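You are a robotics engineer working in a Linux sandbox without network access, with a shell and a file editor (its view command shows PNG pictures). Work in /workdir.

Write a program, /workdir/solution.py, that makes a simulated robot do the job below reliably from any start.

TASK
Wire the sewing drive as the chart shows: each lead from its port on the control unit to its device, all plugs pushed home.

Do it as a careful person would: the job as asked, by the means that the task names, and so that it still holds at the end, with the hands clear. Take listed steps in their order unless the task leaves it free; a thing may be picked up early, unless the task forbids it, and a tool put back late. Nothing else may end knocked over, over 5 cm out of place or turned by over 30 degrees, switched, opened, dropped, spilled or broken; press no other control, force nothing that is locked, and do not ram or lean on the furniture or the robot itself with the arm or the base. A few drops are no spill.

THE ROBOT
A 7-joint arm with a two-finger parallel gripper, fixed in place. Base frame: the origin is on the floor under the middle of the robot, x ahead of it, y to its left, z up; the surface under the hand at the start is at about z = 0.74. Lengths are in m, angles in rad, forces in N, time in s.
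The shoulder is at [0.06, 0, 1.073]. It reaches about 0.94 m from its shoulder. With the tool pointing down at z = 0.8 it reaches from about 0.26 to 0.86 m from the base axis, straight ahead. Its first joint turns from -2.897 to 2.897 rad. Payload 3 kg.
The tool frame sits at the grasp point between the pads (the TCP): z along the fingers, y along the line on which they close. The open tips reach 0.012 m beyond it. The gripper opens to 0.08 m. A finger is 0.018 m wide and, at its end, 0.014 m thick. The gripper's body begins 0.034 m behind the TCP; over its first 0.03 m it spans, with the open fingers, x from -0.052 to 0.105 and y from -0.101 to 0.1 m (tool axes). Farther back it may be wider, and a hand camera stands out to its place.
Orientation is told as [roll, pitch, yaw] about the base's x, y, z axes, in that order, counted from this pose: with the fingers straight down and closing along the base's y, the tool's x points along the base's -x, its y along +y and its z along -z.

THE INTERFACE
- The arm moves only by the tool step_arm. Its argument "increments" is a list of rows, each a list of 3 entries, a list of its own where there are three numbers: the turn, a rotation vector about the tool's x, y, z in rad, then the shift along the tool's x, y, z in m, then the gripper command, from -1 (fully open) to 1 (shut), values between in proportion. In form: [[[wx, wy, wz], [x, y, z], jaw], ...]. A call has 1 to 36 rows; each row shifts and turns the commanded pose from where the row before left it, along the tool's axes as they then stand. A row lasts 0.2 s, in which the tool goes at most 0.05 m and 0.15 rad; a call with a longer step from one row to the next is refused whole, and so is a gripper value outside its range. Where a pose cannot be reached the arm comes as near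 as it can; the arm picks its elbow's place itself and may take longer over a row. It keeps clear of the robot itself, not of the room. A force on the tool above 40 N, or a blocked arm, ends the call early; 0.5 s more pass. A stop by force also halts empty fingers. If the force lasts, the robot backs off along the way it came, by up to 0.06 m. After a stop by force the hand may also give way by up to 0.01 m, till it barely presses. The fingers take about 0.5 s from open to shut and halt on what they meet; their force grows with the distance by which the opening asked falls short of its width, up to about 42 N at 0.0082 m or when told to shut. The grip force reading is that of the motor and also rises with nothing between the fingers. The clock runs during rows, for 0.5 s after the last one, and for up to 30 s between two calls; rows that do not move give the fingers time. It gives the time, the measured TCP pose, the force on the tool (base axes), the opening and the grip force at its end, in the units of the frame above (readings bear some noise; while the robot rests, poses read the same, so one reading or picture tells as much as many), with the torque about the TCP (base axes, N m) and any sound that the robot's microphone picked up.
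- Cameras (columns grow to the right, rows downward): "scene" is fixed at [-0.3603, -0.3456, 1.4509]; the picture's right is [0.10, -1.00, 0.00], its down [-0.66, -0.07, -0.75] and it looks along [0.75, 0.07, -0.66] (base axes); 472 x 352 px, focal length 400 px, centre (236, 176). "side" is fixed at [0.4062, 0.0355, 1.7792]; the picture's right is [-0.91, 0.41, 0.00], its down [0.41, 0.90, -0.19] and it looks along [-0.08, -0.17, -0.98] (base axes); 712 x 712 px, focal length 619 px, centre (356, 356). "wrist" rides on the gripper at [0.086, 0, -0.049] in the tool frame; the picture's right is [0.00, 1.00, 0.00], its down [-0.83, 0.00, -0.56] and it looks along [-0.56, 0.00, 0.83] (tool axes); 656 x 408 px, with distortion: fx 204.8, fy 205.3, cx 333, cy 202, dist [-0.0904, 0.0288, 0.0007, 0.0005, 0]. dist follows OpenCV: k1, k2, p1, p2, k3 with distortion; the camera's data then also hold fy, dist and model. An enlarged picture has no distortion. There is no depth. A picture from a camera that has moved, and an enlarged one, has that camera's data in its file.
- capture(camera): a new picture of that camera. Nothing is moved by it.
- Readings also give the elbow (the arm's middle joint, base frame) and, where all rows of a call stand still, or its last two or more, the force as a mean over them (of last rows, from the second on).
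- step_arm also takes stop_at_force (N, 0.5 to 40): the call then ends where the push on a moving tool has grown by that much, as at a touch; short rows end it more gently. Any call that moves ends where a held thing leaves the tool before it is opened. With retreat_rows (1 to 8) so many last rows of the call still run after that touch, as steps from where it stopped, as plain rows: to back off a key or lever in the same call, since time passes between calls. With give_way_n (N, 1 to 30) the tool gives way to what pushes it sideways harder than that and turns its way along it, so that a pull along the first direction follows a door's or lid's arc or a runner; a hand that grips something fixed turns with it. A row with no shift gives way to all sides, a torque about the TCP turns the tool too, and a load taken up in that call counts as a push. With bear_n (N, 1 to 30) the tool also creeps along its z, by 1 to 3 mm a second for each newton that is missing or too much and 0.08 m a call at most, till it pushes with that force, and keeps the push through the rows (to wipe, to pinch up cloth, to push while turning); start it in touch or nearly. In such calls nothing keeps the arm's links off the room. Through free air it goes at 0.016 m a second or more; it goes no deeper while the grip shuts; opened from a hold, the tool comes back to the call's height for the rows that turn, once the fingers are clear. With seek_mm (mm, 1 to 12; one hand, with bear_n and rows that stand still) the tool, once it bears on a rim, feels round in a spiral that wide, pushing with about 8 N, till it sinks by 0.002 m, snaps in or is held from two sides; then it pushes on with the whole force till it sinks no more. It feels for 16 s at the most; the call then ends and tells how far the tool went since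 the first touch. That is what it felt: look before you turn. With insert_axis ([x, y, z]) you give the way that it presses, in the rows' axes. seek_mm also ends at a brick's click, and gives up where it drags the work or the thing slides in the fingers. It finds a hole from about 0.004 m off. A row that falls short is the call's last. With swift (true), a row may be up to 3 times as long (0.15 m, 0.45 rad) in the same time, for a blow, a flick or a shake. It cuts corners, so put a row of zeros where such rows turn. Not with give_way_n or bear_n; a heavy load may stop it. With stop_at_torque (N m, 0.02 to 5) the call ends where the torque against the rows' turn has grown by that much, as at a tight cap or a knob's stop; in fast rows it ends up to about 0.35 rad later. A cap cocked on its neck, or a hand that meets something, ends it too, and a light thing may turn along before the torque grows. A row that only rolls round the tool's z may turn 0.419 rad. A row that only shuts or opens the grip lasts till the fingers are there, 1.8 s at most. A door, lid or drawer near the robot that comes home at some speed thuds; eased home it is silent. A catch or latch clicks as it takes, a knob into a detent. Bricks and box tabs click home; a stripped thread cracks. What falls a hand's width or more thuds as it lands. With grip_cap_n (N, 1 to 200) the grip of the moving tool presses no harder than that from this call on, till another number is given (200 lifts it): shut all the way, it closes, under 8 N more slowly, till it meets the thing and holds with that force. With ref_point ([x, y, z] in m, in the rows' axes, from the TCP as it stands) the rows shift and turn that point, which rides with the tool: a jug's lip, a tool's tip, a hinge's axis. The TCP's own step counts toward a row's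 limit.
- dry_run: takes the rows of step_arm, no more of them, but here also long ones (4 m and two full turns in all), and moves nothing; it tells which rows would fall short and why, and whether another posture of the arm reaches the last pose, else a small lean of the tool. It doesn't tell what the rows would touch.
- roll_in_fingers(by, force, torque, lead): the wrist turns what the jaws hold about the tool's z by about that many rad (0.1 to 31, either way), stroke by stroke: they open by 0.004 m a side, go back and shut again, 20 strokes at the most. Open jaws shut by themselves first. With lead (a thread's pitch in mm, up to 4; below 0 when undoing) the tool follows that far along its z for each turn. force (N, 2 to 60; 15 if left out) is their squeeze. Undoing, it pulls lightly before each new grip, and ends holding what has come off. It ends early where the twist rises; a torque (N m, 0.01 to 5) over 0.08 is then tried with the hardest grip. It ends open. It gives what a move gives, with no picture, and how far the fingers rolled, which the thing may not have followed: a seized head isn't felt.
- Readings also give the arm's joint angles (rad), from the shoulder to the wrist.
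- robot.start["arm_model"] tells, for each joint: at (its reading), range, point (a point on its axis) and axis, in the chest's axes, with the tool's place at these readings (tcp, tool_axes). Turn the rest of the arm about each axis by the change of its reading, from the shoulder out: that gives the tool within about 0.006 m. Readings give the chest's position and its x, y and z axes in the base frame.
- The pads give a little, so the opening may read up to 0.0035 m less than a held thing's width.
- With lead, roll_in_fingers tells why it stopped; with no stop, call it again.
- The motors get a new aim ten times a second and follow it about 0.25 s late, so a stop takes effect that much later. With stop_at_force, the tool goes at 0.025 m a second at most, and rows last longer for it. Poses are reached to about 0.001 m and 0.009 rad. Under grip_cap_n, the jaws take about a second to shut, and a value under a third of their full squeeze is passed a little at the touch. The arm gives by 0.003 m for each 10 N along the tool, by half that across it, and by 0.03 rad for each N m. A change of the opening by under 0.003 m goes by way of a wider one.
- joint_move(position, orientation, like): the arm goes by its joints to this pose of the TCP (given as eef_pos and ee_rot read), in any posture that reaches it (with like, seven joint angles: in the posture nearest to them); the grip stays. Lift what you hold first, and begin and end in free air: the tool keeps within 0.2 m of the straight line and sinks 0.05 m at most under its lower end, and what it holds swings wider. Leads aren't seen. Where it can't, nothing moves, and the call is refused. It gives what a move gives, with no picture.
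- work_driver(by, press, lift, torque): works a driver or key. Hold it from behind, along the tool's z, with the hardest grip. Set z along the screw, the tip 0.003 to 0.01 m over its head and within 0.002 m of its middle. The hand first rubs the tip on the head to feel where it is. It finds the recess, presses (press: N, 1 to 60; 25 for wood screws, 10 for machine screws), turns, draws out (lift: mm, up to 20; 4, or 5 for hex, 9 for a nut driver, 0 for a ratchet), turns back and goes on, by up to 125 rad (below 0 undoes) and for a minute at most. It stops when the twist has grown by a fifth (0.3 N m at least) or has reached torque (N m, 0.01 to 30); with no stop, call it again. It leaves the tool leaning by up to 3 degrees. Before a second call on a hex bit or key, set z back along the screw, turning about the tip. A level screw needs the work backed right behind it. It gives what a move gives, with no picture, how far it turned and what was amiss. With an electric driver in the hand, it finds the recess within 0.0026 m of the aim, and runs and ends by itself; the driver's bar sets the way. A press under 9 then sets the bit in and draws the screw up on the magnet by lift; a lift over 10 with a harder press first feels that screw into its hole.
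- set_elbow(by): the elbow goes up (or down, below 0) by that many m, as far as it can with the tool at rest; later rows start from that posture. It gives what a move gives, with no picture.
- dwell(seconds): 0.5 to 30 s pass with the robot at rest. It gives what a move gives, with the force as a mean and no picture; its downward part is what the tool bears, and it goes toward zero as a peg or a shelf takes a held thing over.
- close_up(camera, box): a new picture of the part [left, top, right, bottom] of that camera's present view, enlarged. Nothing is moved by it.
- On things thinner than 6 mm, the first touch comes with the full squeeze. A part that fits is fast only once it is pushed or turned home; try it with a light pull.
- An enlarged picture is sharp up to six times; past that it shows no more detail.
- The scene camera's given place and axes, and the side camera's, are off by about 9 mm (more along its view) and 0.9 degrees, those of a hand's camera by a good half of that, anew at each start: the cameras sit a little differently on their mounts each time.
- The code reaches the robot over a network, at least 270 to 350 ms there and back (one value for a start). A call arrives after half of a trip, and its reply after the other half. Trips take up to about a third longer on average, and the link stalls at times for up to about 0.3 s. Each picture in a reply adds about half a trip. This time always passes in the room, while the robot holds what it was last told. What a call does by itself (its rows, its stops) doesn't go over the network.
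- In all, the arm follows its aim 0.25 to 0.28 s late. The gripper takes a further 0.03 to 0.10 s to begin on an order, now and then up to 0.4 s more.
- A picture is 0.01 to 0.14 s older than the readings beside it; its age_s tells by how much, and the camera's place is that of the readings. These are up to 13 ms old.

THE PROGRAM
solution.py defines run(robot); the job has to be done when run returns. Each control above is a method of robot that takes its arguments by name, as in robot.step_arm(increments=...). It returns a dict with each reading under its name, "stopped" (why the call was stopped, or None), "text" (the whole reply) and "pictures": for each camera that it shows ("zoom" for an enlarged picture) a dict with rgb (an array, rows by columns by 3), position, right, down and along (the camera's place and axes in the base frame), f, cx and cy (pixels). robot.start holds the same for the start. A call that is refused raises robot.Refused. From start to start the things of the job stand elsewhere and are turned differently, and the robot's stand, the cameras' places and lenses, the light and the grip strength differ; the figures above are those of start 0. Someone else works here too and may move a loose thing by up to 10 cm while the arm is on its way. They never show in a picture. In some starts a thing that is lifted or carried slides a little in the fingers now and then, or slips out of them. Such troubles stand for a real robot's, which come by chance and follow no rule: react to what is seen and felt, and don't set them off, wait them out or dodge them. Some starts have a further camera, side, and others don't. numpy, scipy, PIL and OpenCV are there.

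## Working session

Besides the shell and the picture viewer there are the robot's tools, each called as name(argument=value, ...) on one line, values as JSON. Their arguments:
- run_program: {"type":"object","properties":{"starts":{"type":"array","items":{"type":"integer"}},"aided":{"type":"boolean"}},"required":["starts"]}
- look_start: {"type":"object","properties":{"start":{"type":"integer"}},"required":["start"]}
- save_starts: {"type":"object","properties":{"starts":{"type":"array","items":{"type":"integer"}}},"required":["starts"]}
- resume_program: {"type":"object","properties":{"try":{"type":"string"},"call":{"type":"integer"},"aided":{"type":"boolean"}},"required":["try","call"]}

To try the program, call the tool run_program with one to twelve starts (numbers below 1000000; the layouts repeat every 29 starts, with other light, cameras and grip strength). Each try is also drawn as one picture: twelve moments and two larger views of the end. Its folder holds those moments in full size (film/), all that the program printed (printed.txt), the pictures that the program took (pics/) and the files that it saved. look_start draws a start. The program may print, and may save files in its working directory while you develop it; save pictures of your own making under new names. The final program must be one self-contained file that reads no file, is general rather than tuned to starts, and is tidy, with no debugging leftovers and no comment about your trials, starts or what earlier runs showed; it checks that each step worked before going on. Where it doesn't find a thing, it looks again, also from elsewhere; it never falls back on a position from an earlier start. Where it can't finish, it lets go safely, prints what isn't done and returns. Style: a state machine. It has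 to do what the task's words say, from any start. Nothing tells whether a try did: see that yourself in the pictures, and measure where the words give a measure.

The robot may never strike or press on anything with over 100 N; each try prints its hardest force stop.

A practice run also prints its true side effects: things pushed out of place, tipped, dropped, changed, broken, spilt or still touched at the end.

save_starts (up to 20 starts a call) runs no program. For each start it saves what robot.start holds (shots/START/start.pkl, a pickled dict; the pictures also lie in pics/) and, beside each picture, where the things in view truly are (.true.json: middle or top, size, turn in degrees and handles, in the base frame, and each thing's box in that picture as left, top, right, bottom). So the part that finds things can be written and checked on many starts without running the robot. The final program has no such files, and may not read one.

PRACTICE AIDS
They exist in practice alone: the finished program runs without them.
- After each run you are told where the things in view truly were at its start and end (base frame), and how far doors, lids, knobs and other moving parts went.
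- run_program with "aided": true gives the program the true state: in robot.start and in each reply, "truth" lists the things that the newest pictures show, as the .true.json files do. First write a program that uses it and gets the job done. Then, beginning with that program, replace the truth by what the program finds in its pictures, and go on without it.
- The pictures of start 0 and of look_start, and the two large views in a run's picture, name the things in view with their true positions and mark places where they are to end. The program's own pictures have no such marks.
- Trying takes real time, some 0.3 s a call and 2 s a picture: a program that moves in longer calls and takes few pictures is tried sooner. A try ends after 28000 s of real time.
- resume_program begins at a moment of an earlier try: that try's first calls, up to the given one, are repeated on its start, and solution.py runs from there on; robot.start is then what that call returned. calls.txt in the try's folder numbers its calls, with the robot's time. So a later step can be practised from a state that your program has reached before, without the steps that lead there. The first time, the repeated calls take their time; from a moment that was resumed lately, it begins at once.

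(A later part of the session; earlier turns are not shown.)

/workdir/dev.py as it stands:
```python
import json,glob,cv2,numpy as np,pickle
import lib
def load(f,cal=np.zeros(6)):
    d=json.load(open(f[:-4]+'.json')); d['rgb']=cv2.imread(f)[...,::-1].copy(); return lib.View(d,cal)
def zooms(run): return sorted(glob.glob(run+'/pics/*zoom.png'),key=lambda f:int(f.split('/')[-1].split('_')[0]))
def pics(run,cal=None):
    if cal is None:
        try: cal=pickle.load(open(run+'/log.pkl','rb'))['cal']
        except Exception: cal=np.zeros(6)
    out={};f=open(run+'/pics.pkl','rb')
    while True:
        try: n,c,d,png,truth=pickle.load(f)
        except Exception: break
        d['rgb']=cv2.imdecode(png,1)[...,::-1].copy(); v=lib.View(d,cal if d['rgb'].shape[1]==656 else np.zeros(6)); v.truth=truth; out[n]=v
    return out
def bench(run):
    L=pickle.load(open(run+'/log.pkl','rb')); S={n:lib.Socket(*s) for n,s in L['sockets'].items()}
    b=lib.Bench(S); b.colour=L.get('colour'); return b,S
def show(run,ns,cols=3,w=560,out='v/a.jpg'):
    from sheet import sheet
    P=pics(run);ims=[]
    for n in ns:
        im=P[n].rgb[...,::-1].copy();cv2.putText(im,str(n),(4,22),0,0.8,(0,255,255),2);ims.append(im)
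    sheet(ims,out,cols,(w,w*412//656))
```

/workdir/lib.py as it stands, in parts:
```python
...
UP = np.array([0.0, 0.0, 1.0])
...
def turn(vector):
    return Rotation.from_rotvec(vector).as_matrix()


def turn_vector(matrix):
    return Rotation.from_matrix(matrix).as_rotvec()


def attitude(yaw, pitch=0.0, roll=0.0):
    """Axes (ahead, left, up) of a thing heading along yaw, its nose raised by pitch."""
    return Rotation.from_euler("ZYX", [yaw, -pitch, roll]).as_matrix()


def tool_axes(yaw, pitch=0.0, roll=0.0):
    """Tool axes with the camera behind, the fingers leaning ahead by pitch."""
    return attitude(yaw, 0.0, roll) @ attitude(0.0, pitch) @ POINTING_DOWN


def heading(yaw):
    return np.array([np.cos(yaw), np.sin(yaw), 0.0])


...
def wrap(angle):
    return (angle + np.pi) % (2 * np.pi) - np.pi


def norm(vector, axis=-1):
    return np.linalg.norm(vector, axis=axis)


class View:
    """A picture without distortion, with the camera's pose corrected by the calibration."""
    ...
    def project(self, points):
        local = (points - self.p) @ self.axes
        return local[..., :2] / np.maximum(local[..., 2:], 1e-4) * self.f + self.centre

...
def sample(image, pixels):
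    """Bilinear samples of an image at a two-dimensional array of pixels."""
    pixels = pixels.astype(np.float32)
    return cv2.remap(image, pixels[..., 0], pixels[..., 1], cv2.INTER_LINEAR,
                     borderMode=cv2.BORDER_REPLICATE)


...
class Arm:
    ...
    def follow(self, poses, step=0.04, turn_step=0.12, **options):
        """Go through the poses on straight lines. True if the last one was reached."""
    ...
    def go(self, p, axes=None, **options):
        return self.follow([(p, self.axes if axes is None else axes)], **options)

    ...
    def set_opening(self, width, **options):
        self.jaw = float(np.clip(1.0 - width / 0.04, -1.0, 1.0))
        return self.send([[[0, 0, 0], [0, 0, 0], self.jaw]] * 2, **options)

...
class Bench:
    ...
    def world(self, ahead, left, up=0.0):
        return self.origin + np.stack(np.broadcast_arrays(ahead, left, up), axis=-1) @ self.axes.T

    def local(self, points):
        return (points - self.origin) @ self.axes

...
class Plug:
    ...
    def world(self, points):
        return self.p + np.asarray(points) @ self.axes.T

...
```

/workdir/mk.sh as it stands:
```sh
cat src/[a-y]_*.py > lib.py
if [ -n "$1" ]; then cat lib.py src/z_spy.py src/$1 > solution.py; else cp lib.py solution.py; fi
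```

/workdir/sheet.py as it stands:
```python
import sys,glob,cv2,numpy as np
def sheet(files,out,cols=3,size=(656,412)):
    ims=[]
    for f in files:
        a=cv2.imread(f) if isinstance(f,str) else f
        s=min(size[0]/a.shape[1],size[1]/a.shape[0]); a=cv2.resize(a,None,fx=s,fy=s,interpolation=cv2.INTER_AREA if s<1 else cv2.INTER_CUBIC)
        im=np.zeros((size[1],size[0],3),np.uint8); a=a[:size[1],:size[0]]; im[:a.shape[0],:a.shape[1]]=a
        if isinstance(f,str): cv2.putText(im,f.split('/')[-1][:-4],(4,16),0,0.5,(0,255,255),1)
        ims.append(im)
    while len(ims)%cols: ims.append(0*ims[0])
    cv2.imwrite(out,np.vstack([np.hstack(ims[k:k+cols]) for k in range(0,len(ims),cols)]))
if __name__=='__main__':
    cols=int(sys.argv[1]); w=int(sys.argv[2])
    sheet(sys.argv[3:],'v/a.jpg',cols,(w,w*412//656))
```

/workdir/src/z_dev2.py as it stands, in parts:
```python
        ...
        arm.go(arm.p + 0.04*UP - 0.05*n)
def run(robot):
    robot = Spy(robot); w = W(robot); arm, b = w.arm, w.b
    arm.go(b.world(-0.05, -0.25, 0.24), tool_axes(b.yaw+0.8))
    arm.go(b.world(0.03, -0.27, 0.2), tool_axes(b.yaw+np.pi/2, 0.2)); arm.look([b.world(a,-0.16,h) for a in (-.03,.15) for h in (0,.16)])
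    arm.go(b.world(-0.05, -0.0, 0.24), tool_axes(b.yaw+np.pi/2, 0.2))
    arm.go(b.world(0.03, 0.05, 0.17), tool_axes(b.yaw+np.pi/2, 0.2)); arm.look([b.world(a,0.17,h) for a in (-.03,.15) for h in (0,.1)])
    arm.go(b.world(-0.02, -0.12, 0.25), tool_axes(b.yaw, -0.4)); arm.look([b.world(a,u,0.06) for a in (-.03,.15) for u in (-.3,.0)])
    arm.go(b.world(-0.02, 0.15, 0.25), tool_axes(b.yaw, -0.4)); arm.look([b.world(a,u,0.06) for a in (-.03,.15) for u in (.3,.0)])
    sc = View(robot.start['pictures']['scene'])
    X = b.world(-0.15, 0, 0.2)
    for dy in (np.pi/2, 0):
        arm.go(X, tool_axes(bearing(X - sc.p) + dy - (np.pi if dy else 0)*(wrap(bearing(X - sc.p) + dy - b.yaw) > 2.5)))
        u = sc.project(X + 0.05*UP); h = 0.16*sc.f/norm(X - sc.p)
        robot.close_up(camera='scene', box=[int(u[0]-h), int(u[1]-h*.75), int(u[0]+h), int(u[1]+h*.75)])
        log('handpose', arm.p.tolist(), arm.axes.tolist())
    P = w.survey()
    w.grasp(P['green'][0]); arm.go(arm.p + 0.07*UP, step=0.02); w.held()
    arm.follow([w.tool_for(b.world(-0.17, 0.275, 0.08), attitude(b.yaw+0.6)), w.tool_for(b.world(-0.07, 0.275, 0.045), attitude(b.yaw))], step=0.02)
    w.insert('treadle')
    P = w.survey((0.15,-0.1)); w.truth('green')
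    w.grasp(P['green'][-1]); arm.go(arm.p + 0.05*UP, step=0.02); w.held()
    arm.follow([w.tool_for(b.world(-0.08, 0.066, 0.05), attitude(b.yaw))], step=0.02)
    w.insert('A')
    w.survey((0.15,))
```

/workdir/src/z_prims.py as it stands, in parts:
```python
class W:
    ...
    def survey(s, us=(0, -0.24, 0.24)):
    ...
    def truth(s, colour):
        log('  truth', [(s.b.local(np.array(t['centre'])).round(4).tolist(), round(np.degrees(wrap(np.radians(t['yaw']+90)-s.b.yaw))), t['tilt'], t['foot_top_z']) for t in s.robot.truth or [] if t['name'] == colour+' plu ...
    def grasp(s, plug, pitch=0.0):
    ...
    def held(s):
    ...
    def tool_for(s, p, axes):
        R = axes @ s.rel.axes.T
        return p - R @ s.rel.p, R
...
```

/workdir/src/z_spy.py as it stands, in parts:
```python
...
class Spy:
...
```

View /workdir/v/a.jpg

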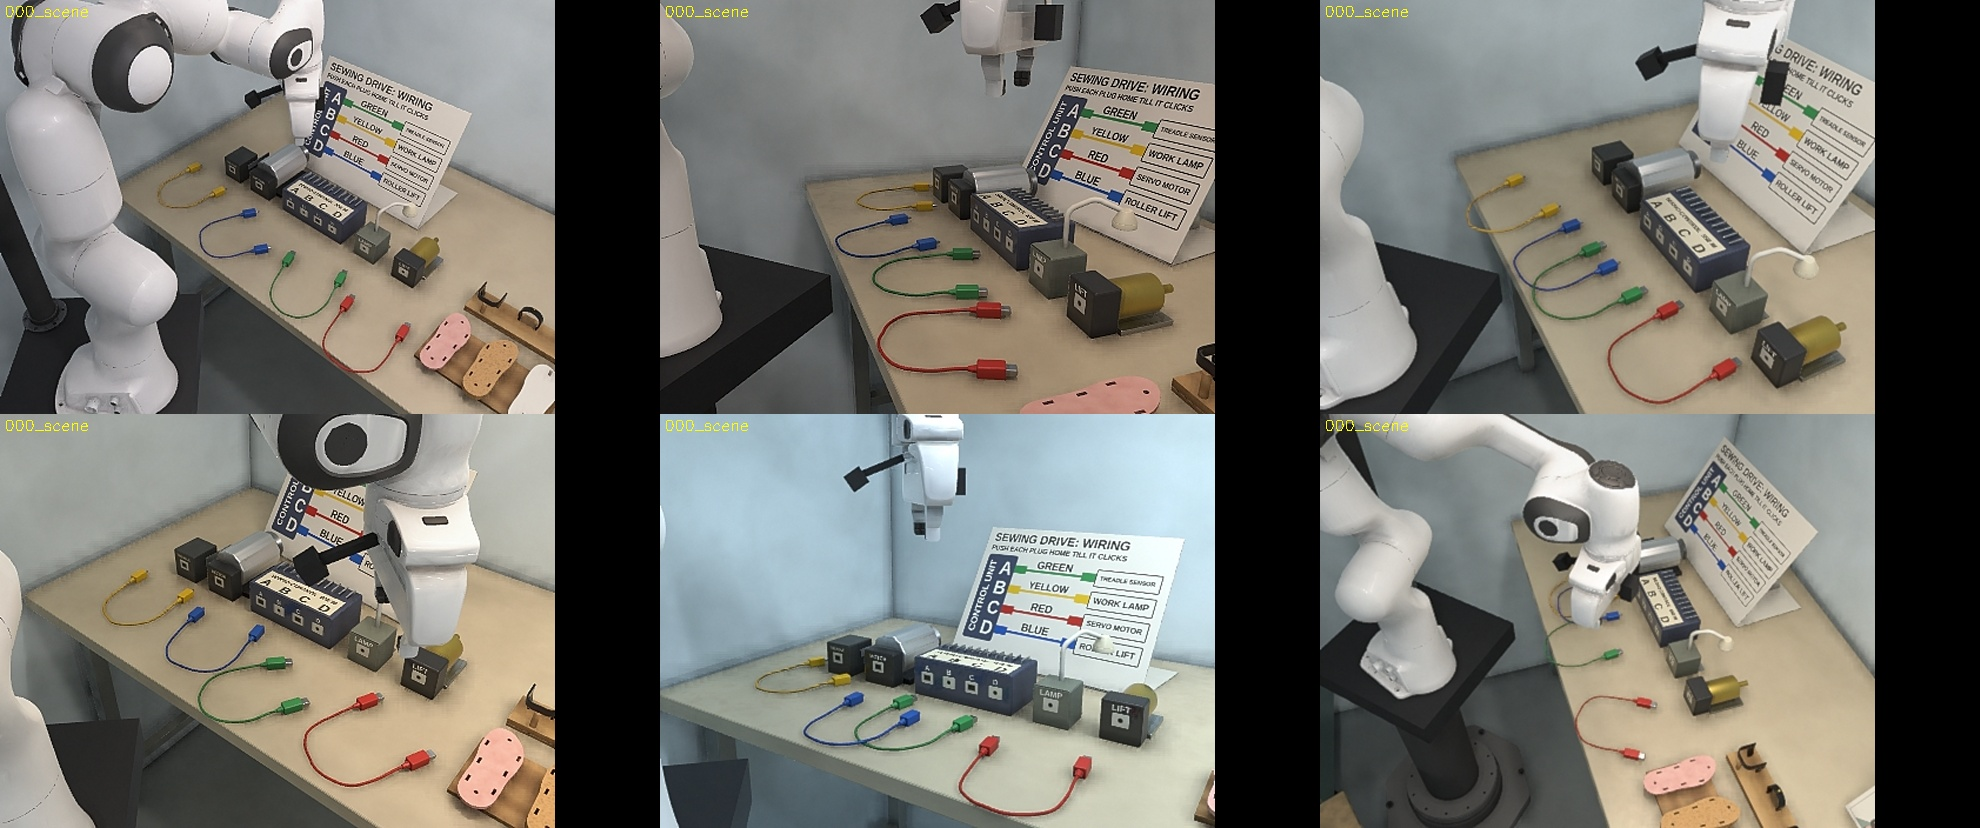

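```bash
cd /workdir && cat > /tmp/ext.py <<'E'
def glide(arm, poses, speed=0.03, turn_speed=0.12):
    pts=[(arm.p, arm.axes)]+poses
    seg=[max(norm(b[0]-a[0])/speed, norm(turn_vector(a[1].T@b[1]))/turn_speed,1e-6) for a,b in zip(pts,pts[1:])]
    T=np.r_[0,np.cumsum(seg)]; N=int(np.ceil(T[-1]))
    def at(t):
        k=min(np.searchsorted(T,t,'right')-1,len(seg)-1); f=(t-T[k])/seg[k]; a,b=pts[k],pts[k+1]
        return a[0]+f*(b[0]-a[0]), a[1]@turn(f*turn_vector(a[1].T@b[1]))
    S=[at(t) for t in np.r_[[0]*4,np.linspace(0,T[-1],N+1)[1:],[T[-1]]*4]]
    out=[(np.mean([s[0] for s in S[k:k+5]],0), Rotation.from_matrix([s[1] for s in S[k:k+5]]).mean().as_matrix()) for k in range(len(S)-4)]
    return arm.follow(out, step=0.049, turn_step=0.149)
def peek(w, colour, X, r=0.3):
    sc = View(w.robot.start['pictures']['scene'])
    u = sc.project(X); h = r*sc.f/norm(X - sc.p)
    u = np.clip(u, [h, .75*h], [472-h, 352-.75*h])
    try: w.robot.close_up(camera='scene', box=[int(u[0]-h), int(u[1]-h*.75), int(u[0]+h), int(u[1]+h*.75)])
    except w.robot.Refused: w.robot.capture(camera='scene')
    w.truth(colour)
def run(robot):
    robot = Spy(robot); w = W(robot); arm, b = w.arm, w.b
    P = w.survey()
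    def pose(n,u,h,yaw): return w.tool_for(b.world(n,u,h), attitude(b.yaw+yaw))
    def hang(p, q):
        w.grasp(p); y = wrap(p.yaw-b.yaw); a = b.local(p.p); o = b.local(q.world([-0.03,0,0])) + 0.045*heading(y)
        glide(arm,[pose(*a[:2],0.08,y), pose(*((a+o)/2)[:2],0.22,y), pose(*o[:2],0.3,y), pose(*o[:2],0.39,y)])
        peek(w,p.colour,arm.p-0.2*UP); peek(w,p.colour,arm.p-0.2*UP)
    def lay(c, n,u,y):
        d = heading(y)[:2]; T = np.array([n,u])
        glide(arm,[pose(*(T+0.045*d),0.39,y)]); peek(w,c,arm.p-0.2*UP)
        glide(arm,[pose(*(T+0.045*d),0.335,y), pose(*(T+0.10*d),0.30,y)],0.015); peek(w,c,arm.p-0.2*UP)
        glide(arm,[pose(*(T+0.2*d),0.2,y)],0.02); peek(w,c,b.world(n,u,0.1))
        glide(arm,[pose(*(T+0.33*d),0.06,y)],0.02); peek(w,c,b.world(n,u,0.1))
    def put():
        p = w.held(); q = b.local(p.p); arm.go(arm.p-(q[2]-0.009)*UP, step=0.01); arm.set_opening(0.028); arm.go(arm.p+0.1*UP)
    hang(*P['yellow'])
    glide(arm,[pose(-0.12,0.35,0.39,np.pi/2)])
    glide(arm,[pose(0.0,0.42,0.39,np.pi-0.01)])
    lay('yellow',0.14,0.42,np.pi-0.01); put(); peek(w,'yellow',b.world(0,0.4,0))
    arm.go(b.world(-0.12,0.3,0.2), tool_axes(b.yaw+1.5))
    arm.go(b.world(-0.12,0.1,0.2), tool_axes(b.yaw))
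    hang(*P['green'])
    lay('green',-0.16,0.33,-1.2)
    glide(arm,[pose(-0.16,0.2,0.22,-1.2),pose(-0.16,0.28,0.39,-1.2)])
    glide(arm,[pose(-0.16,0.28,0.39,1.57)])
    lay('green',-0.16,0.2,1.57)
    glide(arm,[pose(-0.16,0.33,0.22,1.57),pose(-0.16,0.25,0.39,1.57)])
    glide(arm,[pose(-0.16,0.28,0.39,0)])
    lay('green',-0.2,0.36,0)
    put(); peek(w,'green',b.world(0,0.3,0))
E
python3 - <<'E'
s=open('src/z_dev2.py').read(); open('src/z_prims.py','w').write(s[:s.index('def run(robot)')])
E
cat src/z_prims.py /tmp/ext.py > src/z_dev3.py; sh mk.sh z_dev3.py
```

```text
(no output)
```

run_program(starts=[20], aided=true)

```text
start 20: the program ran to its end; ended at 169 s after 86 calls; force stops 7, the hardest at 54 N; side effects: none; picture: runs/007_start20/film.png
truly, at the start (base frame, m): green lead middle [0.302, 0.25, 0.743]; green plug middle [0.386, 0.317, 0.748], turned -87.0 degrees; green plug middle [0.401, 0.213, 0.748], turned -74.0 degrees; yellow lead middle [0.117, 0.511, 0.743]; yellow plug middle [0.125, 0.622, 0.748], turned -40.0 degrees; yellow plug middle [0.225, 0.538, 0.748], turned -40.0 degrees; red lead middle [0.457, 0.119, 0.743]; red plug middle [0.521, 0.212, 0.748], turned -70.0 degrees; red plug middle [0.566, 0.09, 0.748], turned -70.0 degrees; blue lead middle [0.252, 0.363, 0.743]; blue plug middle [0.247, 0.472, 0.748], turned -36.0 degrees; blue plug middle [0.358, 0.404, 0.748], turned -34.0 degrees; pink footbed middle [0.657, 0.057, 0.762], turned -45.0 degrees; cork midsole middle [0.721, -0.007, 0.766], turned -45.0 degrees; sole board middle [0.721, -0.007, 0.75], turned -45.0 degrees; heel strap middle [0.767, 0.145, 0.771], turned -45.0 degrees
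truly, at the end (base frame, m): green lead middle [0.122, 0.67, 0.744]; green plug middle [0.256, 0.762, 0.749], turned -59.0 degrees; green plug middle [0.074, 0.521, 0.748], turned -178.0 degrees; yellow lead middle [0.321, 0.761, 0.743]; yellow plug middle [0.365, 0.896, 0.752], turned -176.0 degrees; yellow plug middle [0.187, 0.751, 0.752], turned -118.0 degrees; red lead middle [0.457, 0.119, 0.743]; red plug middle [0.521, 0.212, 0.748], turned -70.0 degrees; red plug middle [0.566, 0.09, 0.748], turned -70.0 degrees; blue lead middle [0.254, 0.361, 0.743]; blue plug middle [0.247, 0.471, 0.748], turned -32.0 degrees; blue plug middle [0.358, 0.404, 0.748], turned -34.0 degrees; wiring chart middle [0.589, 0.634, 0.873], turned -54.0 degrees
```

```bash
cd /workdir && sed -n '/#17 /,$p' runs/007_start20/log.txt | cut -c1-230; python3 -c "
import dev
P=dev.pics('runs/007_start20')
ns=[n for n in P if P[n].rgb.shape[1]!=656]; print(ns)
from sheet import sheet
import cv2
ims=[]
for n in ns:
    im=P[n].rgb[...,::-1].copy();cv2.putText(im,str(n),(4,22),0,0.8,(0,255,255),2);ims.append(im)
sheet(ims,'v/a.jpg',5,(400,300))
"
```

```text
   #17 step_arm t=27.3 p=[0.3372, 0.3399, 0.9506] q=[0.86, -0.04, 0.02, 2.43, 0.03, 0.96, 0.08] F=[-0.8, -0.6, 0.6] w=0.0799 
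   #18 close_up wrist
   #19 step_arm t=33.4 p=[0.5097, 0.1694, 0.9481] q=[0.59, 0.07, -0.21, 2.3, -0.08, 0.96, -0.35] F=[0.3, 0.6, 1.0] w=0.0799 
   #20 close_up wrist
   #21 step_arm t=40.6 p=[0.1673, 0.5086, 0.9542] q=[1.14, 0.16, 0.19, 2.17, 0.09, 0.99, 0.49] F=[0.8, 0.9, 0.1] w=0.0799 
   #22 close_up wrist
survey green [([-0.094, -0.047], -41), ([-0.156, -0.132], -29)]
survey yellow [([-0.061, 0.352], 6), ([-0.05, 0.222], 6)]
survey red [([-0.072, -0.218], -25), ([-0.127, -0.336], -27)]
survey blue [([-0.081, 0.16], 10), ([-0.051, 0.034], 13)]
   #23 step_arm t=45.6 p=[0.1259, 0.6239, 0.7965] q=[1.31, 0.65, 0.16, 1.9, -0.18, 0.6, 0.68] F=[0.5, 0.0, 0.6] w=0.0279 
   #24 close_up wrist
pregrasp [-0.0611  0.351   0.0071] 0.9339622641509434
   #25 step_arm t=49.5 p=[0.1229, 0.6203, 0.7567] q=[1.33, 0.73, 0.14, 1.89, -0.19, 0.53, 0.72] F=[0.1, -0.4, -0.3] w=0.0279 
   #26 step_arm t=51.0 p=[0.1229, 0.6203, 0.7567] q=[1.33, 0.73, 0.14, 1.89, -0.19, 0.53, 0.72] F=[0.6, -0.1, 0.5] w=0.0162 ['mean force: [-0.18, 0.04, 0.14]']
width 0.0162
   #27 step_arm t=55.6 p=[0.2344, 0.5497, 1.14] q=[1.05, 0.05, 0.21, 1.82, -0.0, 1.27, 0.37] F=[-0.4, 0.7, -0.2] w=0.0162 
   #28 close_up scene
  truth [([-0.0322, 0.2232, 0.3921], 7, 91, [1.123, 1.14]), ([-0.1312, 0.209, 0.0951], -156, 5, [0.809, 0.862])]
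   #29 close_up scene
  truth [([-0.0322, 0.2232, 0.3911], 7, 91, [1.123, 1.14]), ([-0.1008, 0.1984, 0.0931], -153, 9, [0.806, 0.86])]
   #30 step_arm t=60.9 p=[0.0853, 0.5794, 1.14] q=[1.14, 0.06, 0.39, 1.82, -0.02, 1.26, -0.81] F=[-0.8, -0.6, 0.5] w=0.0161 
   #31 step_arm t=64.5 p=[0.1113, 0.6796, 1.1393] q=[1.2, 0.43, 0.39, 1.34, -0.16, 1.4, -1.93] F=[-0.5, -0.7, -0.9] w=0.0161 ['stops so far: 1, the hardest at 40 N', 'stopped in row 14: the force on the tool passed its limit at 40
   #32 step_arm t=66.3 p=[0.1403, 0.707, 1.1434] q=[1.18, 0.54, 0.4, 1.16, -0.19, 1.44, -2.1] F=[0.7, -1.8, 0.9] w=0.0161 ['stops so far: 2, the hardest at 54 N', 'stopped in row 5: the force on the tool passed its limit at 54 N (
   #33 close_up scene
  truth [([0.0073, 0.4014, 0.3941], 164, 91, [1.126, 1.143]), ([0.0646, 0.4021, 0.0941], 1, 11, [0.807, 0.861])]
   #34 step_arm t=68.3 p=[0.1449, 0.7119, 1.1408] q=[1.18, 0.57, 0.4, 1.13, -0.2, 1.46, -2.13] F=[0.8, -2.8, 0.0] w=0.0161 ['stops so far: 3, the hardest at 54 N', 'stopped in row 4: the force on the tool passed its limit at 40 N 
   #35 close_up scene
  truth [([0.0144, 0.4014, 0.3921], 165, 91, [1.123, 1.141]), ([0.1106, 0.3873, 0.0951], 1, 7, [0.808, 0.861])]
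   #36 step_arm t=70.5 p=[0.1406, 0.707, 1.1214] q=[1.16, 0.54, 0.41, 1.23, -0.19, 1.39, -2.14] F=[2.0, -3.5, -1.4] w=0.0161 ['stops so far: 4, the hardest at 54 N', 'stopped in row 5: the force on the tool passed its limit at 40 
   #37 close_up scene
  truth [([0.0073, 0.4014, 0.3731], 167, 91, [1.104, 1.122]), ([0.0901, 0.3908, 0.0731], 3, 6, [0.787, 0.84])]
   #38 step_arm t=72.8 p=[0.1324, 0.6997, 1.1029] q=[1.14, 0.5, 0.43, 1.34, -0.18, 1.31, -2.14] F=[2.3, -0.7, -2.1] w=0.0161 ['stops so far: 5, the hardest at 54 N', 'stopped in row 5: the force on the tool passed its limit at 40 
   #39 close_up scene
  truth [([-0.004, 0.4014, 0.3551], 167, 91, [1.085, 1.104]), ([0.0519, 0.4035, 0.0531], 4, 10, [0.765, 0.82])]
   #40 close_up wrist
held [-3.25  0.35  9.1 ] [-0.001 -0.028 -0.   ] 0.84
  truth [([-0.004, 0.4014, 0.3551], 167, 91, [1.086, 1.104]), ([0.0872, 0.3922, 0.0561], 2, 7, [0.769, 0.823])]
   #41 step_arm t=75.2 p=[0.1329, 0.7002, 1.0999] q=[1.14, 0.5, 0.42, 1.34, -0.18, 1.3, -2.14] F=[2.9, -4.0, 0.1] w=0.0161 ['stops so far: 6, the hardest at 54 N', 'stopped in row 2: the force on the tool passed its limit at 40 N 
   #42 step_arm t=77.5 p=[0.1328, 0.7002, 1.0999] q=[1.14, 0.5, 0.43, 1.35, -0.18, 1.3, -2.14] F=[0.4, 1.0, -0.5] w=0.028 ['mean force: [0.31, -0.41, 0.27]', 'heard: thud', 'stops so far: 6, the hardest at 54 N']
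   #43 step_arm t=78.9 p=[0.1317, 0.6989, 1.2013] q=[1.19, 0.54, 0.44, 1.02, -0.2, 1.58, -2.14] F=[2.5, -3.2, -0.1] w=0.028 ['stops so far: 6, the hardest at 54 N']
   #44 close_up scene
  truth [([0.3022, 0.3754, 0.0121], -131, 105, [0.737, 0.766]), ([0.0731, 0.4007, 0.0081], -74, 90, [0.74, 0.756])]
   #45 step_arm t=82.6 p=[0.1197, 0.5456, 0.9382] q=[1.13, 0.19, 0.33, 2.2, -0.08, 0.76, -0.76] F=[0.0, -0.5, -0.8] w=0.028 ['stops so far: 6, the hardest at 54 N']
   #46 step_arm t=86.0 p=[0.2615, 0.4023, 0.9398] q=[0.94, -0.08, 0.17, 2.55, 0.02, 0.67, 0.31] F=[-0.4, -0.8, 0.4] w=0.028 ['stops so far: 6, the hardest at 54 N']
   #47 step_arm t=88.7 p=[0.3818, 0.3187, 0.8013] q=[0.83, 0.3, -0.04, 2.54, 0.05, 0.31, 0.68] F=[0.3, -0.3, 0.6] w=0.028 ['stops so far: 6, the hardest at 54 N']
   #48 close_up wrist
pregrasp [-0.0937 -0.0484  0.0077] 0.9245283018867925
   #49 step_arm t=92.0 p=[0.3847, 0.3157, 0.7547] q=[0.82, 0.44, -0.04, 2.5, 0.06, 0.19, 0.68] F=[-0.1, -0.1, 0.4] w=0.028 ['stops so far: 6, the hardest at 54 N']
   #50 step_arm t=93.5 p=[0.3847, 0.3157, 0.7548] q=[0.82, 0.44, -0.04, 2.5, 0.06, 0.19, 0.68] F=[0.0, 0.1, 0.1] w=0.0162 ['mean force: [-0.12, 0.0, -0.16]', 'stops so far: 6, the hardest at 54 N']
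width 0.0162
   #51 step_arm t=97.9 p=[0.4148, 0.2055, 1.1372] q=[0.7, -0.47, -0.16, 2.37, -0.07, 1.24, 0.52] F=[-0.6, -0.8, -0.1] w=0.0162 ['stops so far: 6, the hardest at 54 N']
   #52 close_up scene
  truth [([-0.1494, -0.1488, 0.3911], -40, 91, [1.123, 1.139]), ([-0.2442, -0.0767, 0.0981], 158, 7, [0.809, 0.867])]
   #53 close_up scene
  truth [([-0.1494, -0.1488, 0.3911], -40, 91, [1.123, 1.139]), ([-0.1805, -0.1474, 0.0931], 161, 17, [0.803, 0.862])]
   #54 step_arm t=103.7 p=[0.1111, 0.5222, 1.1381] q=[0.9, -0.13, 0.55, 2.03, 0.07, 1.23, 1.83] F=[1.3, -0.8, -1.8] w=0.0162 ['stops so far: 6, the hardest at 54 N']
   #55 close_up scene
  truth [([-0.1411, 0.2896, 0.3921], -68, 91, [1.124, 1.141]), ([-0.209, 0.3716, 0.0961], 133, 11, [0.807, 0.865])]
   #56 step_arm t=107.5 p=[0.1586, 0.4976, 1.0489] q=[0.85, -0.11, 0.52, 2.24, 0.06, 1.0, 1.75] F=[0.0, 0.2, -0.4] w=0.0162 ['stops so far: 6, the hardest at 54 N']
   #57 close_up scene
  truth [([-0.1248, 0.238, 0.3031], -68, 91, [1.034, 1.051]), ([-0.1758, 0.3412, 0.0281], 139, 19, [0.739, 0.797])]
   #58 step_arm t=111.2 p=[0.2516, 0.4563, 0.9499] q=[0.75, 0.02, 0.43, 2.39, -0.01, 0.73, 1.6] F=[-0.2, 0.7, -0.3] w=0.0162 ['stops so far: 6, the hardest at 54 N']
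   #59 close_up scene
  truth [([-0.0887, 0.144, 0.2031], -68, 91, [0.935, 0.952]), ([-0.1652, 0.3179, 0.0081], 94, 90, [0.74, 0.757])]
   #60 step_arm t=115.4 p=[0.3696, 0.4056, 0.8085] q=[0.69, 0.39, 0.21, 2.35, -0.19, 0.42, 1.47] F=[0.5, 0.9, 0.2] w=0.0162 ['stops so far: 6, the hardest at 54 N']
   #61 close_up scene
  truth [([-0.0406, 0.0238, 0.0631], -68, 91, [0.794, 0.811]), ([-0.1871, 0.303, 0.0081], 148, 90, [0.74, 0.756])]
   #62 step_arm t=120.7 p=[0.104, 0.5029, 1.1393] q=[0.91, -0.2, 0.53, 2.09, 0.11, 1.23, 1.81] F=[-0.9, 0.0, 0.1] w=0.0161 ['stops so far: 6, the hardest at 54 N']
   #63 step_arm t=127.2 p=[0.1065, 0.5005, 1.1393] q=[1.11, -0.19, 0.34, 2.09, 0.07, 1.23, -0.93] F=[-0.1, -0.2, -0.5] w=0.0161 ['stops so far: 6, the hardest at 54 N']
   #64 step_arm t=129.2 p=[0.1324, 0.4752, 1.1389] q=[1.15, -0.25, 0.25, 2.16, 0.07, 1.23, -0.99] F=[-0.3, -0.3, -0.8] w=0.0161 ['stops so far: 6, the hardest at 54 N']
   #65 close_up scene
  truth [([-0.1602, 0.2437, 0.3931], 89, 91, [1.124, 1.141]), ([-0.1432, 0.1588, 0.0931], -74, 8, [0.804, 0.861])]
   #66 step_arm t=133.0 p=[0.0928, 0.5138, 1.0496] q=[1.18, -0.08, 0.33, 2.21, 0.02, 1.0, -0.87] F=[-0.8, -0.1, -0.2] w=0.0161 ['stops so far: 6, the hardest at 54 N']
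   #67 close_up scene
  truth [([-0.1602, 0.2988, 0.3031], 90, 91, [1.035, 1.052]), ([-0.1559, 0.1857, 0.0271], -70, 22, [0.738, 0.797])]
   #68 step_arm t=136.8 p=[0.0226, 0.5871, 0.9495] q=[1.26, 0.28, 0.38, 2.05, -0.14, 0.83, -0.62] F=[0.1, 0.6, -1.0] w=0.0161 ['stops so far: 6, the hardest at 54 N']
   #69 close_up scene
  truth [([-0.1588, 0.4006, 0.2031], 89, 91, [0.935, 0.952]), ([-0.158, 0.2104, 0.0081], -103, 90, [0.74, 0.757])]
   #70 step_arm t=139.5 p=[-0.0123, 0.6211, 0.896] q=[1.34, 0.48, 0.36, 1.92, -0.23, 0.78, -0.51] F=[2.4, -2.5, 1.7] w=0.0161 ['stops so far: 7, the hardest at 54 N', 'stopped in row 8: the force on the tool passed its limit at 40
   #71 close_up scene
  truth [([-0.1589, 0.4487, 0.1501], 89, 91, [0.882, 0.899]), ([-0.158, 0.2104, 0.0081], -39, 90, [0.74, 0.757])]
   #72 step_arm t=144.1 p=[0.1283, 0.4797, 1.1404] q=[1.07, -0.24, 0.32, 2.14, 0.08, 1.23, -1.0] F=[-0.3, 0.5, -0.1] w=0.0161 ['stops so far: 7, the hardest at 54 N']
   #73 step_arm t=148.5 p=[0.1037, 0.5014, 1.1386] q=[0.92, -0.21, 0.52, 2.09, 0.11, 1.23, 0.61] F=[-0.2, -0.3, -0.2] w=0.0161 ['stops so far: 7, the hardest at 54 N']
   #74 step_arm t=150.9 p=[0.0511, 0.5615, 1.1387] q=[0.96, 0.0, 0.63, 1.89, -0.0, 1.25, 0.81] F=[-0.3, -1.1, 0.3] w=0.0161 ['stops so far: 7, the hardest at 54 N']
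   #75 close_up scene
  truth [([-0.1546, 0.361, 0.3921], 0, 93, [1.123, 1.142]), ([-0.2133, 0.373, 0.0871], -168, 7, [0.799, 0.856])]
   #76 step_arm t=154.7 p=[0.0906, 0.5986, 1.0501] q=[0.96, 0.2, 0.6, 1.9, -0.13, 1.07, 0.82] F=[0.5, 0.2, 0.8] w=0.0161 ['stops so far: 7, the hardest at 54 N']
   #77 close_up scene
  truth [([-0.1001, 0.3589, 0.3031], 0, 94, [1.034, 1.053]), ([-0.2026, 0.3398, 0.0261], -160, 30, [0.738, 0.795])]
   #78 step_arm t=158.4 p=[0.1592, 0.67, 0.9476] q=[1.04, 0.56, 0.45, 1.66, -0.27, 0.99, 0.8] F=[0.9, 0.9, -0.3] w=0.0161 ['stops so far: 7, the hardest at 54 N']
   #79 close_up scene
  truth [([-0.0018, 0.3611, 0.2011], 0, 93, [0.932, 0.951]), ([-0.1786, 0.3398, 0.0081], -168, 90, [0.74, 0.757])]
   #80 step_arm t=162.5 p=[0.2516, 0.7625, 0.8093] q=[1.16, 1.18, 0.33, 0.9, -0.34, 1.11, 0.66] F=[0.2, 0.2, -0.3] w=0.0161 ['stops so far: 7, the hardest at 54 N']
   #81 close_up scene
  truth [([0.1297, 0.3612, 0.0631], 0, 93, [0.794, 0.813]), ([-0.1687, 0.3158, 0.0081], -133, 90, [0.74, 0.756])]
   #82 close_up wrist
held [-0.02  0.31  6.84] [-0.001 -0.064  0.001] 0.88
  truth [([0.1297, 0.3612, 0.0631], 0, 93, [0.794, 0.813]), ([-0.1687, 0.3158, 0.0081], -133, 90, [0.74, 0.756])]
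   #83 step_arm t=165.7 p=[0.2527, 0.763, 0.7555] q=[1.18, 1.31, 0.31, 0.81, -0.34, 1.07, 0.64] F=[-0.1, 0.6, 0.0] w=0.0161 ['stops so far: 7, the hardest at 54 N']
   #84 step_arm t=167.1 p=[0.2527, 0.7629, 0.7554] q=[1.18, 1.31, 0.31, 0.81, -0.34, 1.07, 0.64] F=[0.1, -0.1, 0.4] w=0.0281 ['mean force: [0.12, 0.39, 0.21]', 'stops so far: 7, the hardest at 54 N']
   #85 step_arm t=168.6 p=[0.2522, 0.763, 0.8555] q=[1.15, 1.1, 0.33, 0.93, -0.32, 1.16, 0.65] F=[-1.1, -0.6, -1.8] w=0.0281 ['stops so far: 7, the hardest at 54 N']
   #86 close_up scene
  truth [([0.1304, 0.3576, 0.0091], -14, 85, [0.739, 0.759]), ([-0.1687, 0.3158, 0.0081], -133, 90, [0.74, 0.756])]
[28, 29, 33, 35, 37, 39, 44, 52, 53, 55, 57, 59, 61, 65, 67, 69, 71, 75, 77, 79, 81, 86]
```

View /workdir/v/a.jpg

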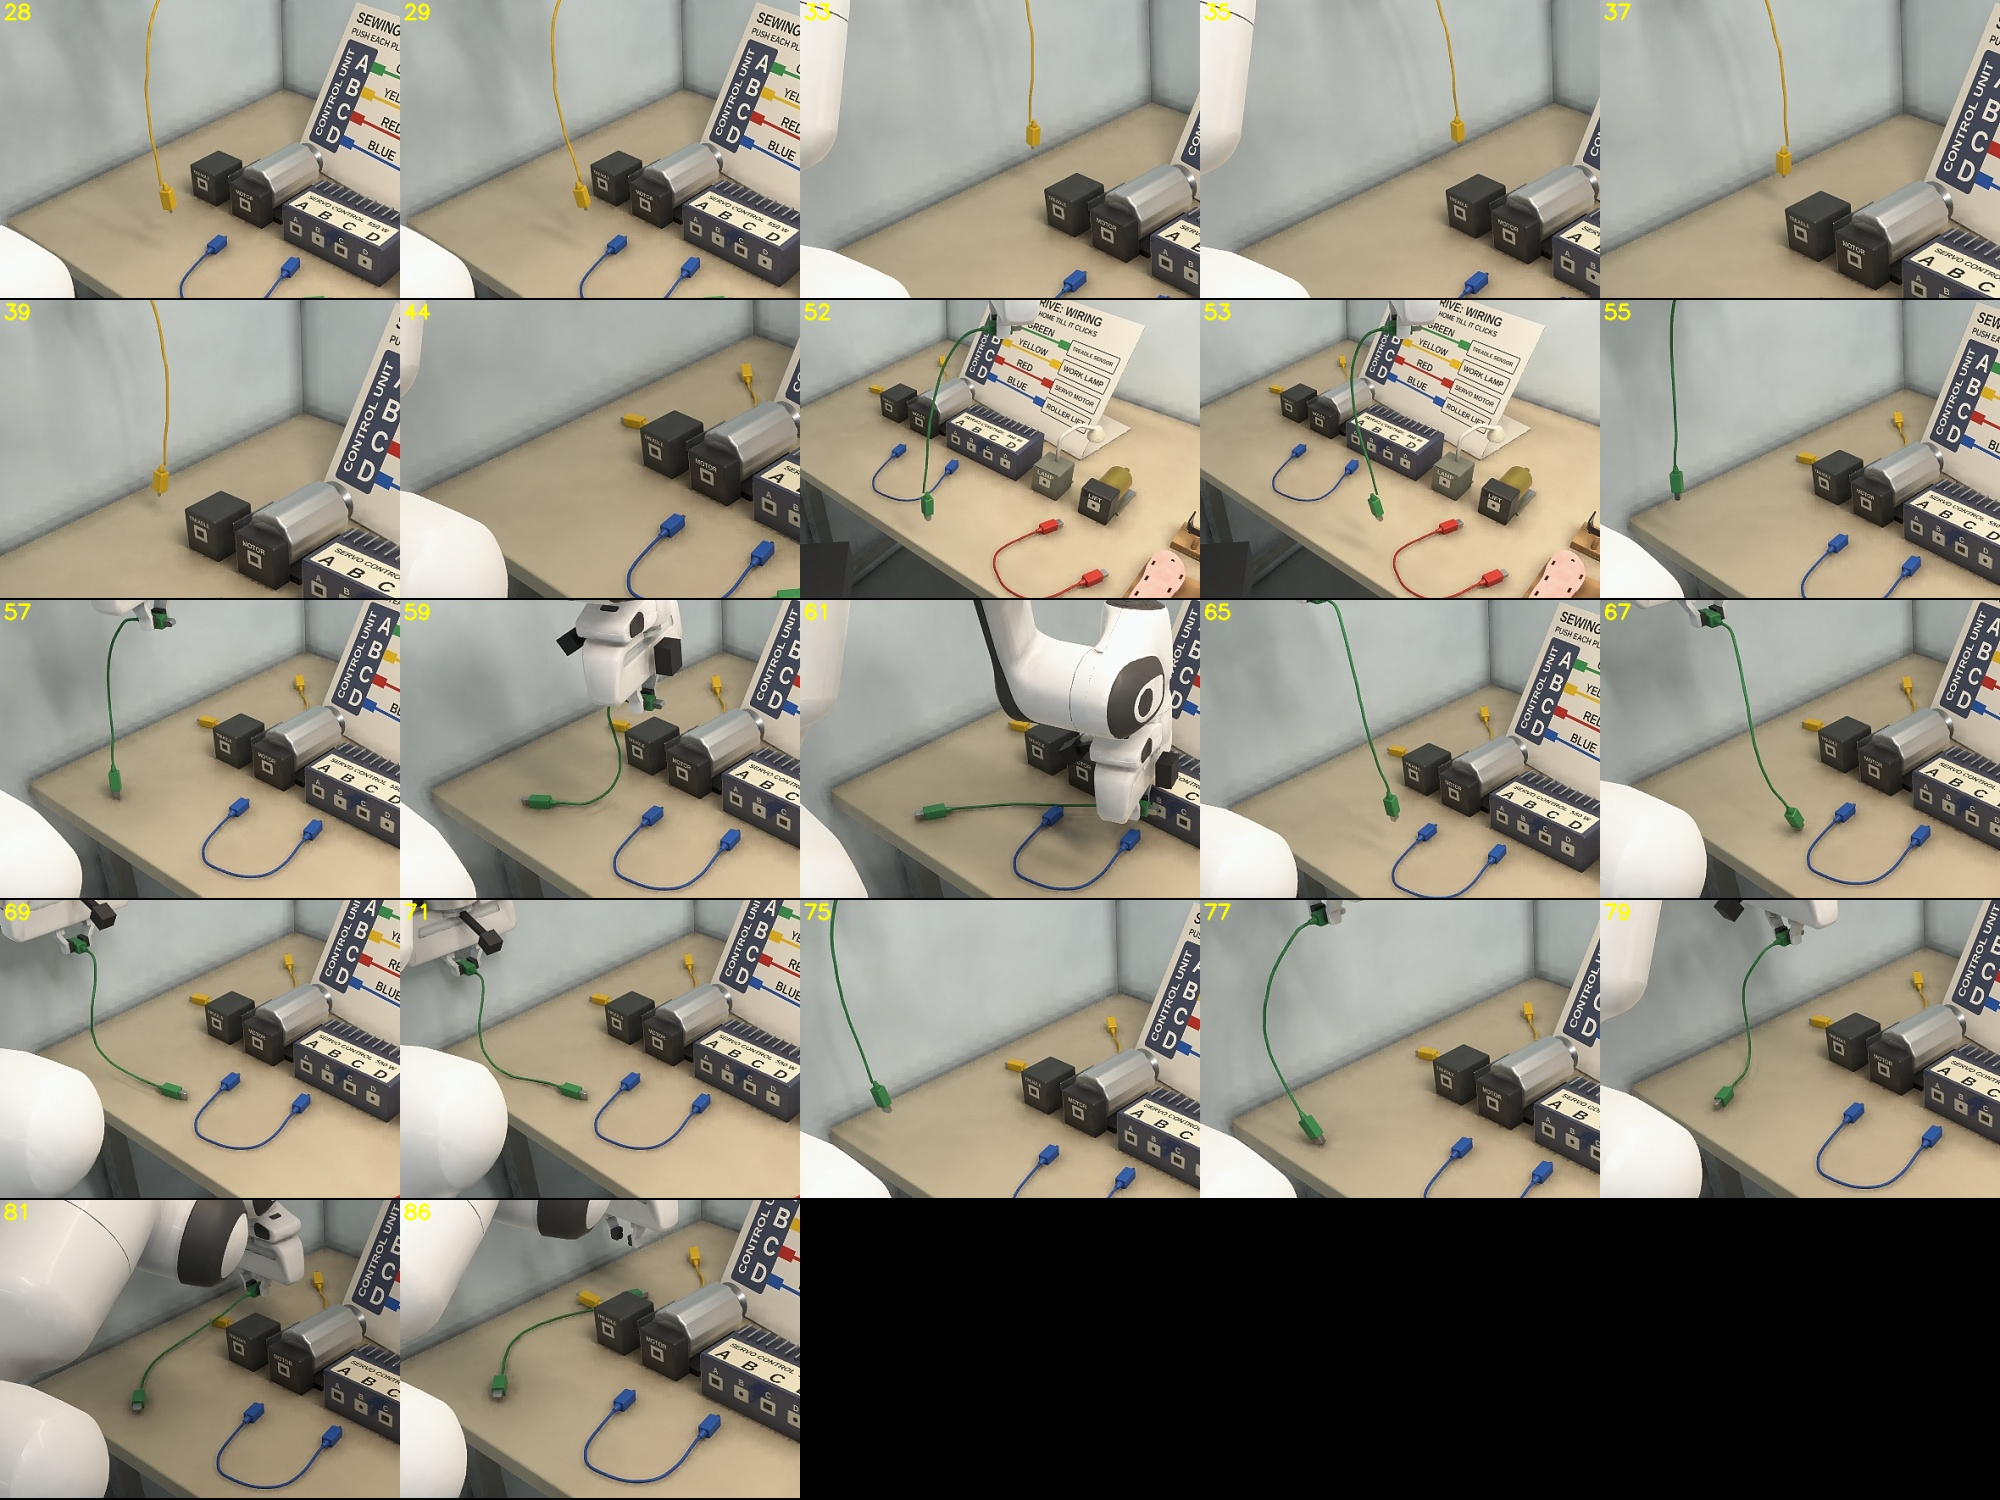

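```bash
cd /workdir && grep -n "stopped in" runs/007_start20/log.txt | cut -c150-420; cat > t7.py <<'E'
import json,numpy as np,dev,lib,cv2
for i in range(29):
    T={}
    for c in ['scene','side','wrist']:
        for t in json.load(open(f'shots/{i}/pics/000_{c}.true.json'))['things']:
            T[(t['name'],tuple(t['centre']))]=t
    T=list(T.values())
    print(i,[(t['name'][0],round(min(np.hypot(*c[:2]) for c in t['corners']),2)) for t in T if 'lead' in t['name']], end='; ' if i%2==0 else '\n')
run='runs/007_start20'
P=dev.pics(run); b,S=dev.bench(run); print(b.local(np.zeros(3)))
ims=[]
for n in (22,):
    v=P[n]; u,a=np.meshgrid(np.arange(0.7,0,-0.001),np.arange(0.1,-0.4,-0.001))
    im=lib.sample(v.rgb,v.project(b.world(a,u,0)))[...,::-1].copy(); ims.append(im)
v=dev.load(run+'/pics/000_scene.png') if False else None
import pickle
st=pickle.load(open('shots/20/start.pkl','rb'))
for c in ('scene','side'):
    v=lib.View(st['pictures'][c]); ims.append(lib.sample(v.rgb,v.project(b.world(a,u,0)))[...,::-1].copy())
for im in ims:
    for k in range(1,7): cv2.line(im,(k*100,0),(k*100,15),(0,0,255),1); cv2.putText(im,'%.1f'%(0.7-k/10),(k*100,28),0,.5,(0,0,255))
cv2.imwrite('v/a.jpg',np.hstack(ims))
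E
python3 t7.py
```

```text
e hardest at 40 N', 'stopped in row 14: the force on the tool passed its limit at 40 N (the readings are from after the stop); the commanded pose is now the measured one']
ardest at 54 N', 'stopped in row 5: the force on the tool passed its limit at 54 N (the readings are from after the stop); the commanded pose is now the measured one']
hardest at 54 N', 'stopped in row 4: the force on the tool passed its limit at 40 N (the readings are from after the stop); the commanded pose is now the measured one']
e hardest at 54 N', 'stopped in row 5: the force on the tool passed its limit at 40 N (the readings are from after the stop); the commanded pose is now the measured one']
e hardest at 54 N', 'stopped in row 5: the force on the tool passed its limit at 40 N (the readings are from after the stop); the commanded pose is now the measured one']
hardest at 54 N', 'stopped in row 2: the force on the tool passed its limit at 40 N (the readings are from after the stop); the commanded pose is now the measured one']
the hardest at 54 N', 'stopped in row 8: the force on the tool passed its limit at 40 N (the readings are from after the stop); the commanded pose is now the measured one']
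0 [('g', np.float64(0.28)), ('y', np.float64(0.37)), ('r', np.float64(0.26)), ('b', np.float64(0.31))]; 1 [('g', np.float64(0.34)), ('y', np.float64(0.39)), ('r', np.float64(0.46)), ('b', np.float64(0.4))]
2 [('g', np.float64(0.39)), ('y', np.float64(0.45)), ('r', np.float64(0.37)), ('b', np.float64(0.39))]; 3 [('g', np.float64(0.3)), ('y', np.float64(0.33)), ('r', np.float64(0.42)), ('b', np.float64(0.3))]
4 [('g', np.float64(0.29)), ('y', np.float64(0.34)), ('r', np.float64(0.37)), ('b', np.float64(0.33))]; 5 [('g', np.float64(0.39)), ('y', np.float64(0.45)), ('r', np.float64(0.5)), ('b', np.float64(0.33))]
6 [('g', np.float64(0.37)), ('y', np.float64(0.51)), ('r', np.float64(0.42)), ('b', np.float64(0.37))]; 7 [('g', np.float64(0.34)), ('y', np.float64(0.35)), ('r', np.float64(0.39)), ('b', np.float64(0.33))]
8 [('g', np.float64(0.28)), ('y', np.float64(0.34)), ('r', np.float64(0.43)), ('b', np.float64(0.29))]; 9 [('g', np.float64(0.33)), ('y', np.float64(0.51)), ('r', np.float64(0.36)), ('b', np.float64(0.33))]
10 [('g', np.float64(0.31)), ('y', np.float64(0.33)), ('r', np.float64(0.29)), ('b', np.float64(0.33))]; 11 [('g', np.float64(0.34)), ('y', np.float64(0.52)), ('r', np.float64(0.29)), ('b', np.float64(0.37))]
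12 [('g', np.float64(0.31)), ('y', np.float64(0.43)), ('r', np.float64(0.39)), ('b', np.float64(0.37))]; 13 [('g', np.float64(0.32)), ('y', np.float64(0.33)), ('r', np.float64(0.41)), ('b', np.float64(0.31))]
14 [('g', np.float64(0.32)), ('y', np.float64(0.38)), ('r', np.float64(0.36)), ('b', np.float64(0.33))]; 15 [('g', np.float64(0.35)), ('y', np.float64(0.39)), ('r', np.float64(0.45)), ('b', np.float64(0.36))]
16 [('g', np.float64(0.34)), ('y', np.float64(0.36)), ('r', np.float64(0.39)), ('b', np.float64(0.37))]; 17 [('g', np.float64(0.43)), ('y', np.float64(0.37)), ('r', np.float64(0.47)), ('b', np.float64(0.39))]
18 [('g', np.float64(0.4)), ('y', np.float64(0.34)), ('r', np.float64(0.5)), ('b', np.float64(0.4))]; 19 [('g', np.float64(0.36)), ('y', np.float64(0.41)), ('r', np.float64(0.44)), ('b', np.float64(0.35))]
20 [('g', np.float64(0.35)), ('y', np.float64(0.48)), ('r', np.float64(0.44)), ('b', np.float64(0.41))]; 21 [('g', np.float64(0.26)), ('y', np.float64(0.36)), ('r', np.float64(0.26)), ('b', np.float64(0.29))]
22 [('g', np.float64(0.37)), ('y', np.float64(0.44)), ('r', np.float64(0.44)), ('b', np.float64(0.41))]; 23 [('g', np.float64(0.41)), ('y', np.float64(0.5)), ('r', np.float64(0.43)), ('b', np.float64(0.37))]
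24 [('g', np.float64(0.24)), ('y', np.float64(0.33)), ('r', np.float64(0.32)), ('b', np.float64(0.26))]; 25 [('g', np.float64(0.3)), ('y', np.float64(0.32)), ('r', np.float64(0.29)), ('b', np.float64(0.3))]
26 [('g', np.float64(0.36)), ('y', np.float64(0.32)), ('r', np.float64(0.43)), ('b', np.float64(0.34))]; 27 [('g', np.float64(0.33)), ('y', np.float64(0.34)), ('r', np.float64(0.34)), ('b', np.float64(0.38))]
28 [('g', np.float64(0.38)), ('y', np.float64(0.41)), ('r', np.float64(0.47)), ('b', np.float64(0.41))]; [-5.89293529e-01 -4.80353107e-04 -7.39862096e-01]
```

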